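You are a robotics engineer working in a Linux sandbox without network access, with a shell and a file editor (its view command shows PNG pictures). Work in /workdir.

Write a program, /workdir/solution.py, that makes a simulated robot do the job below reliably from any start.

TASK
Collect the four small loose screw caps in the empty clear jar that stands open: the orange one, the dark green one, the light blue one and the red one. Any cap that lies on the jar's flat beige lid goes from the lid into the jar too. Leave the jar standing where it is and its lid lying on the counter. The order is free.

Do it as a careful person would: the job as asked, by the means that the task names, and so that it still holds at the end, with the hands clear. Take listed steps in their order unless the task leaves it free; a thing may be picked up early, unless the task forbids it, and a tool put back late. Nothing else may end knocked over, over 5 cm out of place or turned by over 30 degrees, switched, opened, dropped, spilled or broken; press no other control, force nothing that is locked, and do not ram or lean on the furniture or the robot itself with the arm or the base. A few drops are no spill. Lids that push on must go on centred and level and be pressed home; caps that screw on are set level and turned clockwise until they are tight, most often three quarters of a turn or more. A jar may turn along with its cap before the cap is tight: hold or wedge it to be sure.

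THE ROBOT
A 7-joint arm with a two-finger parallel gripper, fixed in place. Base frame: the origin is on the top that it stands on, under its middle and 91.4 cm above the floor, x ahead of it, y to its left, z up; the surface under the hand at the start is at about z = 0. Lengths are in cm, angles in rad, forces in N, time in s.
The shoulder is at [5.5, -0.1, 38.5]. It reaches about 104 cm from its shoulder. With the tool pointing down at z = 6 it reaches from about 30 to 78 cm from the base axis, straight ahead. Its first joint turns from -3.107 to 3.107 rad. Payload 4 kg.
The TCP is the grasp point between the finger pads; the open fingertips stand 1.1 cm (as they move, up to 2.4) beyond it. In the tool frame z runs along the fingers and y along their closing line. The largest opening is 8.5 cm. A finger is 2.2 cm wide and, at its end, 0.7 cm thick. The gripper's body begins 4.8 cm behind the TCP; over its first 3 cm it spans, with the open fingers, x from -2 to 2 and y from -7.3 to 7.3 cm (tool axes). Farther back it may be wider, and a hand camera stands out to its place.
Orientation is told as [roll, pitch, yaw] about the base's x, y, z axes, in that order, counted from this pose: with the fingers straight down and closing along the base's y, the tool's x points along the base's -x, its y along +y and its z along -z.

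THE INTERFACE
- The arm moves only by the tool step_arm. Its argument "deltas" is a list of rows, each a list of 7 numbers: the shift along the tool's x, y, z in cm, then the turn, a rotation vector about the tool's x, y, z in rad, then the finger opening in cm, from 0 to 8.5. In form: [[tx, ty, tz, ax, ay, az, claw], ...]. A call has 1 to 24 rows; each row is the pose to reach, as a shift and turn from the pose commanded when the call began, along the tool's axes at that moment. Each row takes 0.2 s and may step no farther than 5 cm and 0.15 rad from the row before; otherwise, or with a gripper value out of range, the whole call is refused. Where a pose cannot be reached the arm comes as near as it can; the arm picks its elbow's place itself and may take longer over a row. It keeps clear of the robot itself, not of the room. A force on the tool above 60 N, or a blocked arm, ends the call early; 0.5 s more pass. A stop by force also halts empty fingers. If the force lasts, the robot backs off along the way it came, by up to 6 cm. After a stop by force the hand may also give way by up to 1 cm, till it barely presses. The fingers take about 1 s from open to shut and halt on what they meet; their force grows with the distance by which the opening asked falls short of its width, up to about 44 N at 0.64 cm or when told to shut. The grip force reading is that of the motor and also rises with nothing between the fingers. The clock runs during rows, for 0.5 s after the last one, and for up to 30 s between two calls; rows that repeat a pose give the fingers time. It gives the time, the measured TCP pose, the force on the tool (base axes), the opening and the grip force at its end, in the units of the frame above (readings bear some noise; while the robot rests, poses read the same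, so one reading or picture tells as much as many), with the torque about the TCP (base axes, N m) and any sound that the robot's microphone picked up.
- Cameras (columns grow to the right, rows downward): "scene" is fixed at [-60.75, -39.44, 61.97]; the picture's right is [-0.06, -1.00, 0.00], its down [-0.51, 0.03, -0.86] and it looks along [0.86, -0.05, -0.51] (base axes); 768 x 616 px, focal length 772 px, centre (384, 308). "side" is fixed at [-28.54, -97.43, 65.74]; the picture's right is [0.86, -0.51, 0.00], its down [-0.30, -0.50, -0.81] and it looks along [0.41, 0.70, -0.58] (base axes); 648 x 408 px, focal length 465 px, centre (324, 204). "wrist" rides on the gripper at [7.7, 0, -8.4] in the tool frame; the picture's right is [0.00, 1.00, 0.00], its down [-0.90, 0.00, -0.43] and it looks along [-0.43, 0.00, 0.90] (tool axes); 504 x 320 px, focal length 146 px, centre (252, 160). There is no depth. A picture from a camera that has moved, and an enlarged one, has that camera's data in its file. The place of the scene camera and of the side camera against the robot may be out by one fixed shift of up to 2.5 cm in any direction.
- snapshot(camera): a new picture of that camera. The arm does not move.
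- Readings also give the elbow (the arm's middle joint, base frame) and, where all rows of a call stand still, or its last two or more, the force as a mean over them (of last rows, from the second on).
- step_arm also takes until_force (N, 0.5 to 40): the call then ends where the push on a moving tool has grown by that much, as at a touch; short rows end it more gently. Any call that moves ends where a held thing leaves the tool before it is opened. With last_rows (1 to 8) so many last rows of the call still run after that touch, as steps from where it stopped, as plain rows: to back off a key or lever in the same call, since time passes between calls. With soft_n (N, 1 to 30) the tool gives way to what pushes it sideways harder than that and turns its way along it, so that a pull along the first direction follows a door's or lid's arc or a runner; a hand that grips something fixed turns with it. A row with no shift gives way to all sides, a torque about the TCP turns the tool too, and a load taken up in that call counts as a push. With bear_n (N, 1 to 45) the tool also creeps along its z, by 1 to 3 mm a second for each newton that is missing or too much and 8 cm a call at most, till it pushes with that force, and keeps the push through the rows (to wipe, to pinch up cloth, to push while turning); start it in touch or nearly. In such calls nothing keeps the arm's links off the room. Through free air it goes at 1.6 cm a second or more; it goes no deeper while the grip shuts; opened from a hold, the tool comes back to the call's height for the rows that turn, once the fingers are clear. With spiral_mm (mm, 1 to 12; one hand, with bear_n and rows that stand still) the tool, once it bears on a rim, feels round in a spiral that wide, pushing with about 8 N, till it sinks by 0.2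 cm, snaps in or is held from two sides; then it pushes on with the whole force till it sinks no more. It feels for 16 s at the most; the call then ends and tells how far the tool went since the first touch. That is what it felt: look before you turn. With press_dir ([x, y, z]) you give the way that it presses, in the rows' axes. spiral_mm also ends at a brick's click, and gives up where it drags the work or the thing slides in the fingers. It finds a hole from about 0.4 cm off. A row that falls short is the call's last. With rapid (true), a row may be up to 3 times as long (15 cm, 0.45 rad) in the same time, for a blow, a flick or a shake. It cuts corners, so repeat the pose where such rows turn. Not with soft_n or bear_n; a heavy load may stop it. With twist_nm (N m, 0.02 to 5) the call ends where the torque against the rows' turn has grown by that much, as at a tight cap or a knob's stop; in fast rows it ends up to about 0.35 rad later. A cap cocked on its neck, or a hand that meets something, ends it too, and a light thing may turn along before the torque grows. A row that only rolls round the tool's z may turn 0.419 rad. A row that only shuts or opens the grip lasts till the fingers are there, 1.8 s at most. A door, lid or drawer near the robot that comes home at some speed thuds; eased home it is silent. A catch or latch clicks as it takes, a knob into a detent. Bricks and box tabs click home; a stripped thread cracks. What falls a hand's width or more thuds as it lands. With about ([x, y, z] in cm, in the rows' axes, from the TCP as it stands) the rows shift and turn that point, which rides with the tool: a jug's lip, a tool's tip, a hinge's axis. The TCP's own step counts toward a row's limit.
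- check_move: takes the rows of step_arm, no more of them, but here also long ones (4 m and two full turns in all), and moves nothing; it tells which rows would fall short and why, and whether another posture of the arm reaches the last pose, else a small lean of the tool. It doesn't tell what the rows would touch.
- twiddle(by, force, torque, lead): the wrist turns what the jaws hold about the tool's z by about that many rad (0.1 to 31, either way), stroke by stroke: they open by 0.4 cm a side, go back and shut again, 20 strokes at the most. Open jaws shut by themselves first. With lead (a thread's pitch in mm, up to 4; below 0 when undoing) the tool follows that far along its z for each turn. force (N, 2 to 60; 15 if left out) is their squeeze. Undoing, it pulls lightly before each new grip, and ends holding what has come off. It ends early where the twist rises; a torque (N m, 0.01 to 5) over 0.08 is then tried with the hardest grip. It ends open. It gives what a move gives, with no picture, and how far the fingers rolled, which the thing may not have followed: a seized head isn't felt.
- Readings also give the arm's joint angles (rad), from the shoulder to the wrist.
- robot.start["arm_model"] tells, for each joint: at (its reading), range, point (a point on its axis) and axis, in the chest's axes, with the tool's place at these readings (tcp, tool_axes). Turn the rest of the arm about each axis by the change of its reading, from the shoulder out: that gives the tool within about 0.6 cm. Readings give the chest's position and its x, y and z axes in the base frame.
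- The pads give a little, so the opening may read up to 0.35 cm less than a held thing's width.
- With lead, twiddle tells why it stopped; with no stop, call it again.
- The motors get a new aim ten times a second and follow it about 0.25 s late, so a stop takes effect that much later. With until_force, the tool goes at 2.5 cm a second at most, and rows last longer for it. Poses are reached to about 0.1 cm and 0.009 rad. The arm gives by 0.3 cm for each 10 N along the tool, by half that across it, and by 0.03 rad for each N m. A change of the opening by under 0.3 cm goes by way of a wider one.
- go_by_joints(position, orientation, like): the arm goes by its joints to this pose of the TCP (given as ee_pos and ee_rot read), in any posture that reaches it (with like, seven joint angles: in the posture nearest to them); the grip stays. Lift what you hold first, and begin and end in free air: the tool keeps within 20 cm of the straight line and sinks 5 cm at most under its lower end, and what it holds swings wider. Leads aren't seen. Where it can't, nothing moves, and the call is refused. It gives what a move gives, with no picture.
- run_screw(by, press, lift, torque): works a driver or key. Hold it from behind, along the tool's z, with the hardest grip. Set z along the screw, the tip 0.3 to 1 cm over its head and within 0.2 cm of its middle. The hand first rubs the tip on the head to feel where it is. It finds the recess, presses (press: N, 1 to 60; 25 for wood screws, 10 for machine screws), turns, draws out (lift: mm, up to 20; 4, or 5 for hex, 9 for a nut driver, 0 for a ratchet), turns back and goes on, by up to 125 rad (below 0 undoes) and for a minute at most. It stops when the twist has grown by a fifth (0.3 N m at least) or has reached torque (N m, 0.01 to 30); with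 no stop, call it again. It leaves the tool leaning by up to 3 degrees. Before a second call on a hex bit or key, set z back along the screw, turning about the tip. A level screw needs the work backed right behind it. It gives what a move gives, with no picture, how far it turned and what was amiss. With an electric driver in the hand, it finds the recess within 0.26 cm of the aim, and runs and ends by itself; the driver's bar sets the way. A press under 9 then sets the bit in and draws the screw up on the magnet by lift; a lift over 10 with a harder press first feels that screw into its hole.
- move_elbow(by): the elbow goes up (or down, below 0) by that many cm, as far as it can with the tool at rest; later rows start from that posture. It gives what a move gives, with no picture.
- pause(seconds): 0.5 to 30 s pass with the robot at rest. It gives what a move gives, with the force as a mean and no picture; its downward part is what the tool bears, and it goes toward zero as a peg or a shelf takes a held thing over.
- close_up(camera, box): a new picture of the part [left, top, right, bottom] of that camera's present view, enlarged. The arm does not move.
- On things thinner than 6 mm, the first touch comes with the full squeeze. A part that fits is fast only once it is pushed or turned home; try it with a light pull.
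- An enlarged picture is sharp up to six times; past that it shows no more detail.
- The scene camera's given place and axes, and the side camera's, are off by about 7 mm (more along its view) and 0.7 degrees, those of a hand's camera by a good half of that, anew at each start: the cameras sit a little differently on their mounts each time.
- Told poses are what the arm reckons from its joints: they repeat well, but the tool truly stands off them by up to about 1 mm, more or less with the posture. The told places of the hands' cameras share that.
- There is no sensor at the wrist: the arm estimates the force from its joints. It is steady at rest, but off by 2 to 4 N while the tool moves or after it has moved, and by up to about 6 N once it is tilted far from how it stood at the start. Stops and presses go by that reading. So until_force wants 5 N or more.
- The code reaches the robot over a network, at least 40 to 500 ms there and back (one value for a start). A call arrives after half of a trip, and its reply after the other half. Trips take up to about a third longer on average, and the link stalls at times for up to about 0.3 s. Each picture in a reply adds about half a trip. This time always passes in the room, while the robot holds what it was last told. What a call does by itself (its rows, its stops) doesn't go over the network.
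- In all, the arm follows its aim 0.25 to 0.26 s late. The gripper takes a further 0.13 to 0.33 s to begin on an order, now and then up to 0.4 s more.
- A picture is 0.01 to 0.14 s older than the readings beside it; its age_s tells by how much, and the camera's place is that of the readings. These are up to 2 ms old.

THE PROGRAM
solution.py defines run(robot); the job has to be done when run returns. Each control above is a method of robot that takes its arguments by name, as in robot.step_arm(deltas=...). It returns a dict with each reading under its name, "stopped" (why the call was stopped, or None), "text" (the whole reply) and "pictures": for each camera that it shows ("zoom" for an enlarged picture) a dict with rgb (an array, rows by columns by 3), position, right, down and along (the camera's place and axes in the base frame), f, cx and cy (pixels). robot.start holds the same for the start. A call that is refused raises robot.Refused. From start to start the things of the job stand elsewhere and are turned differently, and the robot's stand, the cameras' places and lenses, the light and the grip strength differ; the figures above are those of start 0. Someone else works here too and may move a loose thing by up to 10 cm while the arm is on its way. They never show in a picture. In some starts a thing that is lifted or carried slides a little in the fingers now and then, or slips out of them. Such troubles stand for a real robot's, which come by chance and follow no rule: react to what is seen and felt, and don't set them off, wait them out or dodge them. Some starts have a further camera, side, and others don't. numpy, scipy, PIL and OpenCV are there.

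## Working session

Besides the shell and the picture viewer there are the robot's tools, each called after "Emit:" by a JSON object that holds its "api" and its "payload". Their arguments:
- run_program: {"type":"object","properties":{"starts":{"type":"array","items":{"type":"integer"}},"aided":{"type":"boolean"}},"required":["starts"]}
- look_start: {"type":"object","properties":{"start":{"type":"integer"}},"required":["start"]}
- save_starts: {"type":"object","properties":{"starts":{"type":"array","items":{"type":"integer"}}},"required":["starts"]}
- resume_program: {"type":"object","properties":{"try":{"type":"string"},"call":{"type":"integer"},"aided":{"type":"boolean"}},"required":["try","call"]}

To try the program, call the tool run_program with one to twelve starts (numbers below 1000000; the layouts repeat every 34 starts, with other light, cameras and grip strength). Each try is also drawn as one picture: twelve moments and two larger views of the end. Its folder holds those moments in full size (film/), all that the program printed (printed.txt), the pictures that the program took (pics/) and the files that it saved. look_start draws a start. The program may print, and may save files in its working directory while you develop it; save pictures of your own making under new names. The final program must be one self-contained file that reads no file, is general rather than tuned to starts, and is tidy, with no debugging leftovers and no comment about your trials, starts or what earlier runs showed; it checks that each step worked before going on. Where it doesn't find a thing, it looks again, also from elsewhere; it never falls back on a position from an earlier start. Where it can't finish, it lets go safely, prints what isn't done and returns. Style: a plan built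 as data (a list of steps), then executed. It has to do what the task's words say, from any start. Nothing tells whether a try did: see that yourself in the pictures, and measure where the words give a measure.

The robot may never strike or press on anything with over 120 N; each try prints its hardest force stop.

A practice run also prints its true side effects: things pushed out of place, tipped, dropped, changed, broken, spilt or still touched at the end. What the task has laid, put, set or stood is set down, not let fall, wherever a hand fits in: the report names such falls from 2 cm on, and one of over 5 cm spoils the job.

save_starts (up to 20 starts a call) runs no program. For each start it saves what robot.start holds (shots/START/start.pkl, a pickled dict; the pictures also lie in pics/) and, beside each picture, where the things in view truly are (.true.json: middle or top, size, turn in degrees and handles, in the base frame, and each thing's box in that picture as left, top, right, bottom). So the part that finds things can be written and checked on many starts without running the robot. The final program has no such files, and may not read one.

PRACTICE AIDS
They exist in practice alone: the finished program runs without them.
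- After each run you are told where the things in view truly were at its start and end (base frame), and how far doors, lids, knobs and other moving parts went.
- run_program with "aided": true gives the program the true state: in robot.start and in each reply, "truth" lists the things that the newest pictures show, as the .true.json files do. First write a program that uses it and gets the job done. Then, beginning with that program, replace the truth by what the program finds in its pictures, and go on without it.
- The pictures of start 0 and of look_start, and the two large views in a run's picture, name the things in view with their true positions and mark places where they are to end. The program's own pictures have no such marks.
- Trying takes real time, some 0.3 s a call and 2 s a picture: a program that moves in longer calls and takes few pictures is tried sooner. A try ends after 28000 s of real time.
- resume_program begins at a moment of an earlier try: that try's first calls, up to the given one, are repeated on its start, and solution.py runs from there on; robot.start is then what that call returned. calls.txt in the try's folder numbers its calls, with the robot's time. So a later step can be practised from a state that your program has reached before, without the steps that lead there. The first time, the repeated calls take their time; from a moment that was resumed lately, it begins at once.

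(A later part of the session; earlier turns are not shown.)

Emit:
{"api": "run_program", "payload": {"starts": [48213,97561,163908,229477,305112,386745,452390,538061,641829,720354,814676,942183], "aided": false}}

```text
start 48213: the program ran to its end; ended at 144 s after 77 calls; force stops 0; side effects: none; picture: runs/033_start48213/film.png
truly, at the start (base frame, cm): orange bottle cap middle [3.0, -32.0, 2.3], turned -90.0 degrees; clear jar middle [1.0, -47.0, 7.9], turned -90.0 degrees; lid middle [3.0, -28.2, 2.3], turned -90.0 degrees; lid middle [-6.0, -37.0, 0.9], turned -90.0 degrees; lid middle [0.0, -59.0, 1.4], turned -90.0 degrees; kettle lid middle [33.0, -23.6, 21.5], turned to -0.0 degrees (shut 0.0, open 82.0); lid middle [41.5, -45.0, 15.4], turned -90.0 degrees; kettle switch middle [23.3, -28.8, 3.8], turned to 0.0 degrees (shut 0.0, open 14.0); kettle middle [33.0, -26.4, 11.4], turned -90.0 degrees; lid middle [3.0, -30.0, 0.8], turned -90.0 degrees
truly, at the end (base frame, cm): orange bottle cap middle [1.0, -46.9, 4.6], turned -95.0 degrees; clear jar middle [1.0, -47.0, 7.9], turned -90.0 degrees; lid middle [-0.2, -45.8, 3.0], turned 170.0 degrees; lid middle [0.0, -46.6, 1.3], turned -92.0 degrees; lid middle [3.0, -48.5, 2.2], turned -121.0 degrees; kitchen scale tare button middle [14.4, -57.5, 1.9], slid to -0.0 (shut 0.0, open 0.2); slice of bread middle [16.9, -72.0, 1.9]; kitchen scale middle [23.0, -52.0, 0.9], turned -90.0 degrees; bread board middle [17.0, -72.0, 0.6], turned -90.0 degrees; lid middle [3.0, -30.0, 0.7], turned -90.0 degrees
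truly, parts that move: kettle lid turns from 0 (shut) to 82 (open) degrees: -0 at the start, -0 to -0 on the way, -0 at the end; kettle switch turns from 0 (shut) to 14 (open) degrees: 0 at the start, 0 to 0 on the way, 0 at the end; kitchen scale tare button slides from 0 (shut) to 2 (open) mm: -0 at the start, -0 to -0 on the way, -0 at the end; toaster cancel button slides from 0 (shut) to 2 (open) mm: -0 at the start, -0 to -0 on the way, -0 at the end; toaster browning dial turns from 0 (shut) to 250 (open) degrees: 100 at the start, 100 to 100 on the way, 100 at the end
All four caps are in the jar.

start 97561: the program ran to its end; ended at 137 s after 77 calls; force stops 0; side effects: none; picture: runs/033_start97561/film.png
truly, at the start (base frame, cm): orange bottle cap middle [3.0, -37.0, 2.3], turned -90.0 degrees; clear jar middle [1.0, -52.0, 7.9], turned -90.0 degrees; lid middle [3.0, -33.2, 2.3], turned -90.0 degrees; lid middle [-6.0, -42.0, 0.9], turned -90.0 degrees; lid middle [0.0, -64.0, 1.4], turned -90.0 degrees
truly, at the end (base frame, cm): orange bottle cap middle [0.9, -52.2, 7.4], turned -93.0 degrees; clear jar middle [1.0, -52.0, 7.9], turned -90.0 degrees; lid middle [1.1, -51.7, 5.8], turned -88.0 degrees; lid middle [0.9, -52.0, 1.3], turned -89.0 degrees; lid middle [0.6, -51.4, 3.6], turned -93.0 degrees; kitchen scale tare button middle [14.4, -62.5, 1.9], slid to -0.0 (shut 0.0, open 0.2); slice of bread middle [16.9, -77.0, 1.9]; kitchen scale middle [23.0, -57.0, 0.9], turned -90.0 degrees; bread board middle [17.0, -77.0, 0.6], turned -90.0 degrees; lid middle [3.0, -35.0, 0.7], turned -90.0 degrees
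truly, parts that move: kettle lid turns from 0 (shut) to 82 (open) degrees: -0 at the start, -0 to -0 on the way, -0 at the end; kettle switch turns from 0 (shut) to 14 (open) degrees: 0 at the start, 0 to 0 on the way, 0 at the end; kitchen scale tare button slides from 0 (shut) to 2 (open) mm: -0 at the start, -0 to -0 on the way, -0 at the end; toaster browning dial turns from 0 (shut) to 250 (open) degrees: 100 at the start, 100 to 100 on the way, 100 at the end; toaster cancel button slides from 0 (shut) to 2 (open) mm: -0 at the start, -0 to -0 on the way, -0 at the end
All four caps are in the jar.

start 163908: the program ran to its end; ended at 132 s after 77 calls; force stops 0; side effects: none; picture: runs/033_start163908/film.png
truly, at the start (base frame, cm): orange bottle cap middle [3.0, -32.0, 2.3], turned -90.0 degrees; clear jar middle [1.0, -47.0, 7.9], turned -90.0 degrees; lid middle [3.0, -28.2, 2.3], turned -90.0 degrees; lid middle [-6.0, -37.0, 0.9], turned -90.0 degrees; lid middle [0.0, -59.0, 1.4], turned -90.0 degrees
truly, at the end (base frame, cm): orange bottle cap middle [1.1, -47.0, 7.4], turned -99.0 degrees; clear jar middle [1.0, -47.0, 7.9], turned -90.0 degrees; lid middle [0.9, -47.1, 5.8], turned -90.0 degrees; lid middle [0.9, -47.0, 1.3], turned -88.0 degrees; lid middle [1.0, -47.1, 3.6], turned -94.0 degrees; kitchen scale tare button middle [14.4, -57.5, 1.9], slid to -0.0 (shut 0.0, open 0.2); slice of bread middle [16.9, -72.0, 1.9]; kitchen scale middle [23.0, -52.0, 0.9], turned -90.0 degrees; bread board middle [17.0, -72.0, 0.6], turned -90.0 degrees; lid middle [3.0, -30.0, 0.7], turned -90.0 degrees
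truly, parts that move: kettle lid turns from 0 (shut) to 82 (open) degrees: -0 at the start, -0 to -0 on the way, -0 at the end; kettle switch turns from 0 (shut) to 14 (open) degrees: 0 at the start, 0 to 0 on the way, 0 at the end; kitchen scale tare button slides from 0 (shut) to 2 (open) mm: -0 at the start, -0 to -0 on the way, -0 at the end; toaster browning dial turns from 0 (shut) to 250 (open) degrees: 100 at the start, 100 to 100 on the way, 100 at the end; toaster cancel button slides from 0 (shut) to 2 (open) mm: -0 at the start, -0 to -0 on the way, -0 at the end; plate drawer slides from 0 (shut) to 450 (open) mm: 0 at the start, 0 to 0 on the way, 0 at the end
All four caps are in the jar.

start 229477: the program ran to its end; ended at 126 s after 77 calls; force stops 0; side effects: none; picture: runs/033_start229477/film.png
truly, at the start (base frame, cm): orange bottle cap middle [3.0, -32.0, 2.3], turned -90.0 degrees; clear jar middle [1.0, -47.0, 7.9], turned -90.0 degrees; lid middle [3.0, -28.2, 2.3], turned -90.0 degrees; lid middle [-6.0, -37.0, 0.9], turned -90.0 degrees; lid middle [0.0, -59.0, 1.4], turned -90.0 degrees; kettle lid middle [33.1, -23.5, 21.5], turned to -0.0 degrees (shut 0.0, open 82.0)
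truly, at the end (base frame, cm): orange bottle cap middle [1.0, -46.9, 7.4], turned -94.0 degrees; clear jar middle [1.0, -47.0, 7.9], turned -90.0 degrees; lid middle [1.2, -46.9, 5.8], turned -89.0 degrees; lid middle [1.0, -47.1, 1.3], turned -88.0 degrees; lid middle [1.1, -47.0, 3.6], turned -93.0 degrees; kitchen scale tare button middle [14.4, -57.5, 1.9], slid to -0.0 (shut 0.0, open 0.2); slice of bread middle [16.9, -72.0, 1.9]; kitchen scale middle [23.0, -52.0, 0.9], turned -90.0 degrees; bread board middle [17.0, -72.0, 0.6], turned -90.0 degrees; lid middle [3.0, -30.0, 0.7], turned -90.0 degrees; lid middle [41.5, -45.0, 15.4], turned -90.0 degrees
truly, parts that move: kettle lid turns from 0 (shut) to 82 (open) degrees: -0 at the start, -0 to -0 on the way, -0 at the end; kettle switch turns from 0 (shut) to 14 (open) degrees: 0 at the start, 0 to 0 on the way, 0 at the end; kitchen scale tare button slides from 0 (shut) to 2 (open) mm: -0 at the start, -0 to -0 on the way, -0 at the end; toaster cancel button slides from 0 (shut) to 2 (open) mm: -0 at the start, -0 to -0 on the way, -0 at the end; toaster browning dial turns from 0 (shut) to 250 (open) degrees: 100 at the start, 100 to 100 on the way, 100 at the end
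All four caps are in the jar.

start 305112: the program ran to its end; ended at 133 s after 77 calls; force stops 0; side effects: none; picture: runs/033_start305112/film.png
truly, at the start (base frame, cm): orange bottle cap middle [3.0, -37.0, 2.3], turned -90.0 degrees; clear jar middle [1.0, -52.0, 7.9], turned -90.0 degrees; lid middle [3.0, -33.2, 2.3], turned -90.0 degrees; lid middle [-6.0, -42.0, 0.9], turned -90.0 degrees; lid middle [0.0, -64.0, 1.4], turned -90.0 degrees; kettle lid middle [33.0, -28.6, 21.5], turned to -0.0 degrees (shut 0.0, open 82.0); lid middle [3.0, -35.0, 0.8], turned -90.0 degrees
truly, at the end (base frame, cm): orange bottle cap middle [1.6, -50.6, 3.7], turned 32.0 degrees; clear jar middle [1.0, -52.0, 7.9], turned -90.0 degrees; lid middle [2.3, -49.1, 2.0], turned -27.0 degrees; lid middle [1.0, -51.9, 1.3], turned -88.0 degrees; lid middle [-0.2, -53.9, 3.4], turned -90.0 degrees; kitchen scale tare button middle [14.4, -62.5, 1.9], slid to -0.0 (shut 0.0, open 0.2); slice of bread middle [16.9, -77.0, 1.9]; kitchen scale middle [23.0, -57.0, 0.9], turned -90.0 degrees; bread board middle [17.0, -77.0, 0.6], turned -90.0 degrees; lid middle [3.0, -35.0, 0.7], turned -90.0 degrees
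truly, parts that move: kettle lid turns from 0 (shut) to 82 (open) degrees: -0 at the start, -0 to -0 on the way, -0 at the end; kettle switch turns from 0 (shut) to 14 (open) degrees: 0 at the start, 0 to 0 on the way, 0 at the end; kitchen scale tare button slides from 0 (shut) to 2 (open) mm: -0 at the start, -0 to -0 on the way, -0 at the end; toaster cancel button slides from 0 (shut) to 2 (open) mm: -0 at the start, -0 to -0 on the way, -0 at the end; toaster browning dial turns from 0 (shut) to 250 (open) degrees: 100 at the start, 100 to 100 on the way, 100 at the end
All four caps are in the jar.

start 386745: the program ran to its end; ended at 126 s after 76 calls; force stops 0; side effects: none; picture: runs/033_start386745/film.png
truly, at the start (base frame, cm): orange bottle cap middle [3.0, -37.0, 2.3], turned -90.0 degrees; clear jar middle [1.0, -52.0, 7.9], turned -90.0 degrees; lid middle [3.0, -33.2, 2.3], turned -90.0 degrees; lid middle [-6.0, -42.0, 0.9], turned -90.0 degrees; lid middle [0.0, -64.0, 1.4], turned -90.0 degrees; kettle lid middle [33.1, -28.5, 21.5], turned to -0.0 degrees (shut 0.0, open 82.0); kettle switch middle [23.3, -33.8, 3.8], turned to 0.0 degrees (shut 0.0, open 14.0); kettle middle [33.0, -31.3, 11.4], turned -90.0 degrees; lid middle [41.5, -50.0, 15.4], turned -90.0 degrees; lid middle [3.0, -35.0, 0.8], turned -90.0 degrees; kitchen scale middle [23.0, -57.0, 0.9], turned -90.0 degrees; jar of rice middle [41.5, -50.0, 7.9], turned -90.0 degrees; kettle base middle [33.0, -28.2, 1.2], turned -90.0 degrees; kettle base plug middle [48.8, -19.0, 21.6], turned -90.0 degrees; kitchen scale tare button middle [14.4, -62.5, 1.9], slid to -0.0 (shut 0.0, open 0.2); oil bottle middle [39.4, -62.2, 10.9], turned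 8.0 degrees
truly, at the end (base frame, cm): orange bottle cap middle [1.1, -52.0, 5.8], turned -93.0 degrees; clear jar middle [1.0, -52.0, 7.9], turned -90.0 degrees; lid middle [3.8, -51.7, 2.0], turned -87.0 degrees; lid middle [0.9, -52.1, 1.3], turned -88.0 degrees; lid middle [1.3, -51.8, 3.6], turned -87.0 degrees; kitchen scale tare button middle [14.4, -62.5, 1.9], slid to -0.0 (shut 0.0, open 0.2); slice of bread middle [16.9, -77.0, 1.9]; kitchen scale middle [23.0, -57.0, 0.9], turned -90.0 degrees; bread board middle [17.0, -77.0, 0.6], turned -90.0 degrees; lid middle [3.0, -35.0, 0.7], turned -90.0 degrees; oil bottle middle [39.4, -62.2, 10.9], turned 8.0 degrees; lid middle [41.5, -50.0, 15.4], turned -90.0 degrees
truly, parts that move: kettle lid turns from 0 (shut) to 82 (open) degrees: -0 at the start, -0 to -0 on the way, -0 at the end; kettle switch turns from 0 (shut) to 14 (open) degrees: 0 at the start, 0 to 0 on the way, 0 at the end; kitchen scale tare button slides from 0 (shut) to 2 (open) mm: -0 at the start, -0 to -0 on the way, -0 at the end; toaster cancel button slides from 0 (shut) to 2 (open) mm: -0 at the start, -0 to -0 on the way, -0 at the end; toaster browning dial turns from 0 (shut) to 250 (open) degrees: 100 at the start, 100 to 100 on the way, 100 at the end
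All four caps are in the jar.

start 452390: the program ran to its end; ended at 138 s after 77 calls; force stops 0; side effects: none; picture: runs/033_start452390/film.png
truly, at the start (base frame, cm): orange bottle cap middle [3.0, -42.0, 2.3], turned -90.0 degrees; clear jar middle [1.0, -57.0, 7.9], turned -90.0 degrees; lid middle [3.0, -38.2, 2.3], turned -90.0 degrees; lid middle [-6.0, -47.0, 0.9], turned -90.0 degrees; lid middle [0.0, -69.0, 1.4], turned -90.0 degrees; kettle lid middle [33.0, -33.6, 21.5], turned to -0.0 degrees (shut 0.0, open 82.0); kettle middle [33.0, -36.4, 11.4], turned -90.0 degrees; kettle switch middle [23.3, -38.8, 3.8], turned to 0.0 degrees (shut 0.0, open 14.0); kettle base plug middle [48.8, -24.0, 21.6], turned -90.0 degrees; lid middle [3.0, -40.0, 0.8], turned -90.0 degrees; lid middle [41.5, -55.0, 15.4], turned -90.0 degrees
truly, at the end (base frame, cm): orange bottle cap middle [3.8, -56.4, 1.7], turned 17.0 degrees; clear jar middle [1.0, -57.0, 7.9], turned -90.0 degrees; lid middle [-0.1, -59.3, 3.8], turned -20.0 degrees; lid middle [0.8, -58.1, 1.3], turned -87.0 degrees; lid middle [1.1, -54.5, 2.2], turned -1.0 degrees; kitchen scale tare button middle [14.4, -67.5, 1.9], slid to -0.0 (shut 0.0, open 0.2); slice of bread middle [16.9, -82.0, 1.9]; kitchen scale middle [23.0, -62.0, 0.9], turned -90.0 degrees; bread board middle [17.0, -82.0, 0.6], turned -90.0 degrees; lid middle [3.0, -40.0, 0.7], turned -90.0 degrees
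truly, parts that move: kettle lid turns from 0 (shut) to 82 (open) degrees: -0 at the start, -0 to -0 on the way, -0 at the end; kettle switch turns from 0 (shut) to 14 (open) degrees: 0 at the start, 0 to 0 on the way, 0 at the end; kitchen scale tare button slides from 0 (shut) to 2 (open) mm: -0 at the start, -0 to -0 on the way, -0 at the end; toaster browning dial turns from 0 (shut) to 250 (open) degrees: 100 at the start, 100 to 100 on the way, 100 at the end; toaster cancel button slides from 0 (shut) to 2 (open) mm: -0 at the start, -0 to -0 on the way, -0 at the end; plate drawer slides from 0 (shut) to 450 (open) mm: 0 at the start, 0 to 0 on the way, 0 at the end
All four caps are in the jar.

start 538061: the program ran to its end; ended at 160 s after 77 calls; force stops 0; side effects: none; picture: runs/033_start538061/film.png
truly, at the start (base frame, cm): orange bottle cap middle [3.0, -32.0, 2.3], turned -90.0 degrees; clear jar middle [1.0, -47.0, 7.9], turned -90.0 degrees; lid middle [3.0, -28.2, 2.3], turned -90.0 degrees; lid middle [-6.0, -37.0, 0.9], turned -90.0 degrees; lid middle [0.0, -59.0, 1.4], turned -90.0 degrees; lid middle [3.0, -30.0, 0.8], turned -90.0 degrees
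truly, at the end (base frame, cm): orange bottle cap middle [0.8, -47.0, 7.4], turned -100.0 degrees; clear jar middle [1.0, -47.0, 7.9], turned -90.0 degrees; lid middle [1.1, -46.9, 5.8], turned -90.0 degrees; lid middle [0.9, -47.0, 1.3], turned -88.0 degrees; lid middle [1.1, -47.1, 3.6], turned -97.0 degrees; kitchen scale tare button middle [14.4, -57.5, 1.9], slid to -0.0 (shut 0.0, open 0.2); slice of bread middle [16.9, -72.0, 1.9]; kitchen scale middle [23.0, -52.0, 0.9], turned -90.0 degrees; bread board middle [17.0, -72.0, 0.6], turned -90.0 degrees; lid middle [3.0, -30.0, 0.7], turned -90.0 degrees
truly, parts that move: kettle lid turns from 0 (shut) to 82 (open) degrees: -0 at the start, -0 to -0 on the way, -0 at the end; kettle switch turns from 0 (shut) to 14 (open) degrees: 0 at the start, 0 to 0 on the way, 0 at the end; kitchen scale tare button slides from 0 (shut) to 2 (open) mm: -0 at the start, -0 to -0 on the way, -0 at the end; toaster browning dial turns from 0 (shut) to 250 (open) degrees: 100 at the start, 100 to 100 on the way, 100 at the end; toaster cancel button slides from 0 (shut) to 2 (open) mm: -0 at the start, -0 to -0 on the way, -0 at the end; plate drawer slides from 0 (shut) to 450 (open) mm: 0 at the start, 0 to 0 on the way, 0 at the end
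All four caps are in the jar.

start 641829: the program ran to its end; ended at 143 s after 77 calls; force stops 0; side effects: none; picture: runs/033_start641829/film.png
truly, at the start (base frame, cm): orange bottle cap middle [3.0, -32.0, 2.3], turned -90.0 degrees; clear jar middle [1.0, -47.0, 7.9], turned -90.0 degrees; lid middle [3.0, -28.2, 2.3], turned -90.0 degrees; lid middle [-6.0, -37.0, 0.9], turned -90.0 degrees; lid middle [0.0, -59.0, 1.4], turned -90.0 degrees; lid middle [3.0, -30.0, 0.8], turned -90.0 degrees
truly, at the end (base frame, cm): orange bottle cap middle [1.1, -47.1, 7.4], turned -90.0 degrees; clear jar middle [1.0, -47.0, 7.9], turned -90.0 degrees; lid middle [1.0, -47.0, 5.8], turned -90.0 degrees; lid middle [1.0, -46.9, 1.3], turned -88.0 degrees; lid middle [0.9, -47.2, 3.6], turned -97.0 degrees; kitchen scale tare button middle [14.4, -57.5, 1.9], slid to -0.0 (shut 0.0, open 0.2); slice of bread middle [16.9, -72.0, 1.9]; kitchen scale middle [23.0, -52.0, 0.9], turned -90.0 degrees; bread board middle [17.0, -72.0, 0.6], turned -90.0 degrees; lid middle [3.0, -30.0, 0.7], turned -90.0 degrees
truly, parts that move: kettle lid turns from 0 (shut) to 82 (open) degrees: -0 at the start, -0 to -0 on the way, -0 at the end; kettle switch turns from 0 (shut) to 14 (open) degrees: 0 at the start, 0 to 0 on the way, 0 at the end; kitchen scale tare button slides from 0 (shut) to 2 (open) mm: -0 at the start, -0 to -0 on the way, -0 at the end; toaster cancel button slides from 0 (shut) to 2 (open) mm: -0 at the start, -0 to -0 on the way, -0 at the end; toaster browning dial turns from 0 (shut) to 250 (open) degrees: 100 at the start, 100 to 100 on the way, 100 at the end
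All four caps are in the jar.

start 720354: the program ran to its end; ended at 126 s after 77 calls; force stops 0; side effects: none; picture: runs/033_start720354/film.png
truly, at the start (base frame, cm): orange bottle cap middle [3.0, -37.0, 2.3], turned -90.0 degrees; clear jar middle [1.0, -52.0, 7.9], turned -90.0 degrees; lid middle [3.0, -33.2, 2.3], turned -90.0 degrees; lid middle [-6.0, -42.0, 0.9], turned -90.0 degrees; lid middle [0.0, -64.0, 1.4], turned -90.0 degrees
truly, at the end (base frame, cm): orange bottle cap middle [2.2, -52.5, 5.4], turned -98.0 degrees; clear jar middle [1.0, -52.0, 7.9], turned -90.0 degrees; lid middle [3.7, -52.9, 3.6], turned -119.0 degrees; lid middle [1.0, -52.4, 1.3], turned -85.0 degrees; lid middle [0.2, -51.7, 3.6], turned -89.0 degrees; kitchen scale tare button middle [14.4, -62.5, 1.9], slid to -0.0 (shut 0.0, open 0.2); slice of bread middle [16.9, -77.0, 1.9]; kitchen scale middle [23.0, -57.0, 0.9], turned -90.0 degrees; bread board middle [17.0, -77.0, 0.6], turned -90.0 degrees; lid middle [3.0, -35.0, 0.7], turned -90.0 degrees
truly, parts that move: kettle lid turns from 0 (shut) to 82 (open) degrees: -0 at the start, -0 to -0 on the way, -0 at the end; kettle switch turns from 0 (shut) to 14 (open) degrees: 0 at the start, 0 to 0 on the way, 0 at the end; kitchen scale tare button slides from 0 (shut) to 2 (open) mm: -0 at the start, -0 to -0 on the way, -0 at the end; toaster cancel button slides from 0 (shut) to 2 (open) mm: -0 at the start, -0 to -0 on the way, -0 at the end; toaster browning dial turns from 0 (shut) to 250 (open) degrees: 100 at the start, 100 to 100 on the way, 100 at the end
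All four caps are in the jar.

start 814676: the program ran to its end; ended at 144 s after 79 calls; force stops 0; side effects: none; picture: runs/033_start814676/film.png
truly, at the start (base frame, cm): orange bottle cap middle [3.0, -37.0, 2.3], turned -90.0 degrees; clear jar middle [1.0, -52.0, 7.9], turned -90.0 degrees; lid middle [3.0, -33.2, 2.3], turned -90.0 degrees; lid middle [-6.0, -42.0, 0.9], turned -90.0 degrees; lid middle [0.0, -64.0, 1.4], turned -90.0 degrees; kettle lid middle [33.0, -28.6, 21.5], turned to -0.0 degrees (shut 0.0, open 82.0); lid middle [41.5, -50.0, 15.4], turned -90.0 degrees; kettle middle [33.0, -31.4, 11.4], turned -90.0 degrees; kettle base plug middle [48.8, -19.0, 21.6], turned -90.0 degrees; kettle switch middle [23.3, -33.8, 3.8], turned to 0.0 degrees (shut 0.0, open 14.0); jar of rice middle [41.5, -50.0, 7.9], turned -90.0 degrees; kettle base middle [33.0, -28.2, 1.2], turned -90.0 degrees; oil bottle middle [42.5, -61.0, 10.9], turned -90.0 degrees; lid middle [40.0, -8.0, 13.4], turned -90.0 degrees; kettle base cord middle [46.4, -19.6, 6.8]; kitchen scale middle [23.0, -57.0, 0.9], turned -90.0 degrees
truly, at the end (base frame, cm): orange bottle cap middle [0.9, -51.3, 7.4], turned -100.0 degrees; clear jar middle [1.0, -52.0, 7.9], turned -90.0 degrees; lid middle [0.8, -51.9, 5.8], turned -89.0 degrees; lid middle [0.9, -52.0, 1.3], turned -89.0 degrees; lid middle [0.9, -51.7, 3.6], turned -92.0 degrees; kitchen scale tare button middle [14.4, -62.5, 1.9], slid to -0.0 (shut 0.0, open 0.2); slice of bread middle [16.9, -77.0, 1.9]; kitchen scale middle [23.0, -57.0, 0.9], turned -90.0 degrees; bread board middle [17.0, -77.0, 0.6], turned -90.0 degrees; lid middle [3.0, -35.0, 0.7], turned -90.0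 degrees
truly, parts that move: kettle lid turns from 0 (shut) to 82 (open) degrees: -0 at the start, -0 to -0 on the way, -0 at the end; kettle switch turns from 0 (shut) to 14 (open) degrees: 0 at the start, 0 to 0 on the way, 0 at the end; kitchen scale tare button slides from 0 (shut) to 2 (open) mm: -0 at the start, -0 to -0 on the way, -0 at the end; toaster cancel button slides from 0 (shut) to 2 (open) mm: -0 at the start, -0 to -0 on the way, -0 at the end
All four caps are in the jar.

start 942183: the program ran to its end; ended at 134 s after 77 calls; force stops 0; side effects: none; picture: runs/033_start942183/film.png
truly, at the start (base frame, cm): orange bottle cap middle [3.0, -37.0, 2.3], turned -90.0 degrees; clear jar middle [1.0, -52.0, 7.9], turned -90.0 degrees; lid middle [3.0, -33.2, 2.3], turned -90.0 degrees; lid middle [-6.0, -42.0, 0.9], turned -90.0 degrees; lid middle [0.0, -64.0, 1.4], turned -90.0 degrees
truly, at the end (base frame, cm): orange bottle cap middle [-0.3, -50.8, 3.8], turned -164.0 degrees; clear jar middle [1.0, -52.0, 7.9], turned -90.0 degrees; lid middle [-1.1, -50.2, 3.2], turned -162.0 degrees; lid middle [1.5, -52.4, 1.3], turned -88.0 degrees; lid middle [2.0, -53.1, 3.6], turned -94.0 degrees; kitchen scale tare button middle [14.4, -62.5, 1.9], slid to -0.0 (shut 0.0, open 0.2); slice of bread middle [16.9, -77.0, 1.9]; kitchen scale middle [23.0, -57.0, 0.9], turned -90.0 degrees; bread board middle [17.0, -77.0, 0.6], turned -90.0 degrees; lid middle [3.0, -35.0, 0.7], turned -90.0 degrees
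truly, parts that move: kettle lid turns from 0 (shut) to 82 (open) degrees: -0 at the start, -0 to -0 on the way, -0 at the end; kettle switch turns from 0 (shut) to 14 (open) degrees: 0 at the start, 0 to 0 on the way, 0 at the end; kitchen scale tare button slides from 0 (shut) to 2 (open) mm: -0 at the start, -0 to -0 on the way, -0 at the end; toaster cancel button slides from 0 (shut) to 2 (open) mm: -0 at the start, -0 to -0 on the way, -0 at the end; toaster browning dial turns from 0 (shut) to 250 (open) degrees: 100 at the start, 100 to 100 on the way, 100 at the end; plate drawer slides from 0 (shut) to 450 (open) mm: 0 at the start, 0 to 0 on the way, 0 at the end
All four caps are in the jar.
```

View /workdir/runs/033_start942183/film.png

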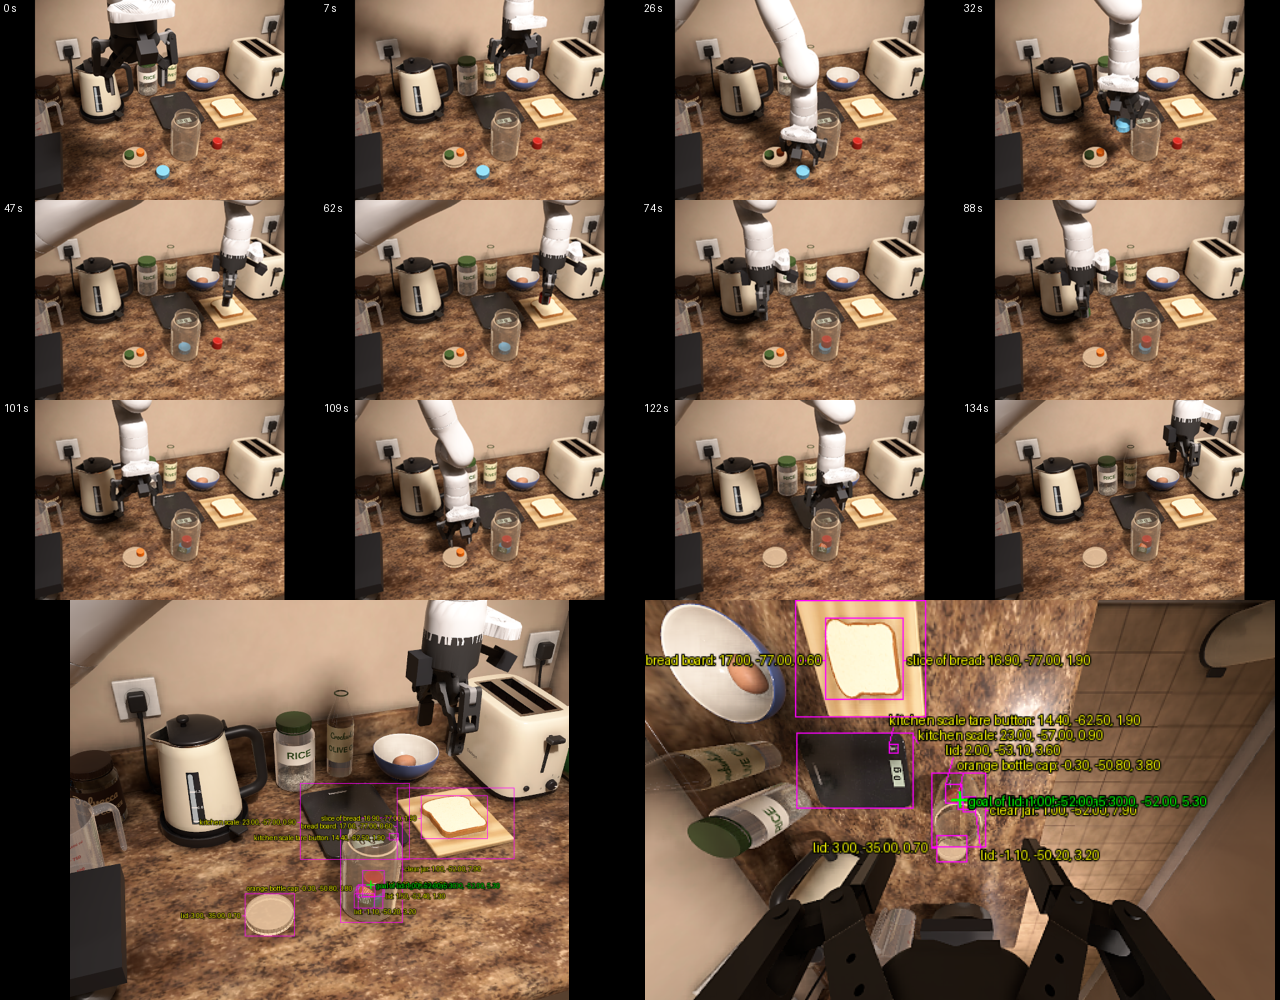

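```bash
cd /workdir && cmp solution.py runs/033_start942183/solution.py && md5sum solution.py && cat runs/03[23]_*/printed.txt | sort | uniq -c; grep -nEi "truth|pickle|open\(|debug|trial|start [0-9]" solution.py
```

```text
a52539f66c13c2cb4f2e431cefad769c  solution.py
     24 All four caps are in the jar.
```

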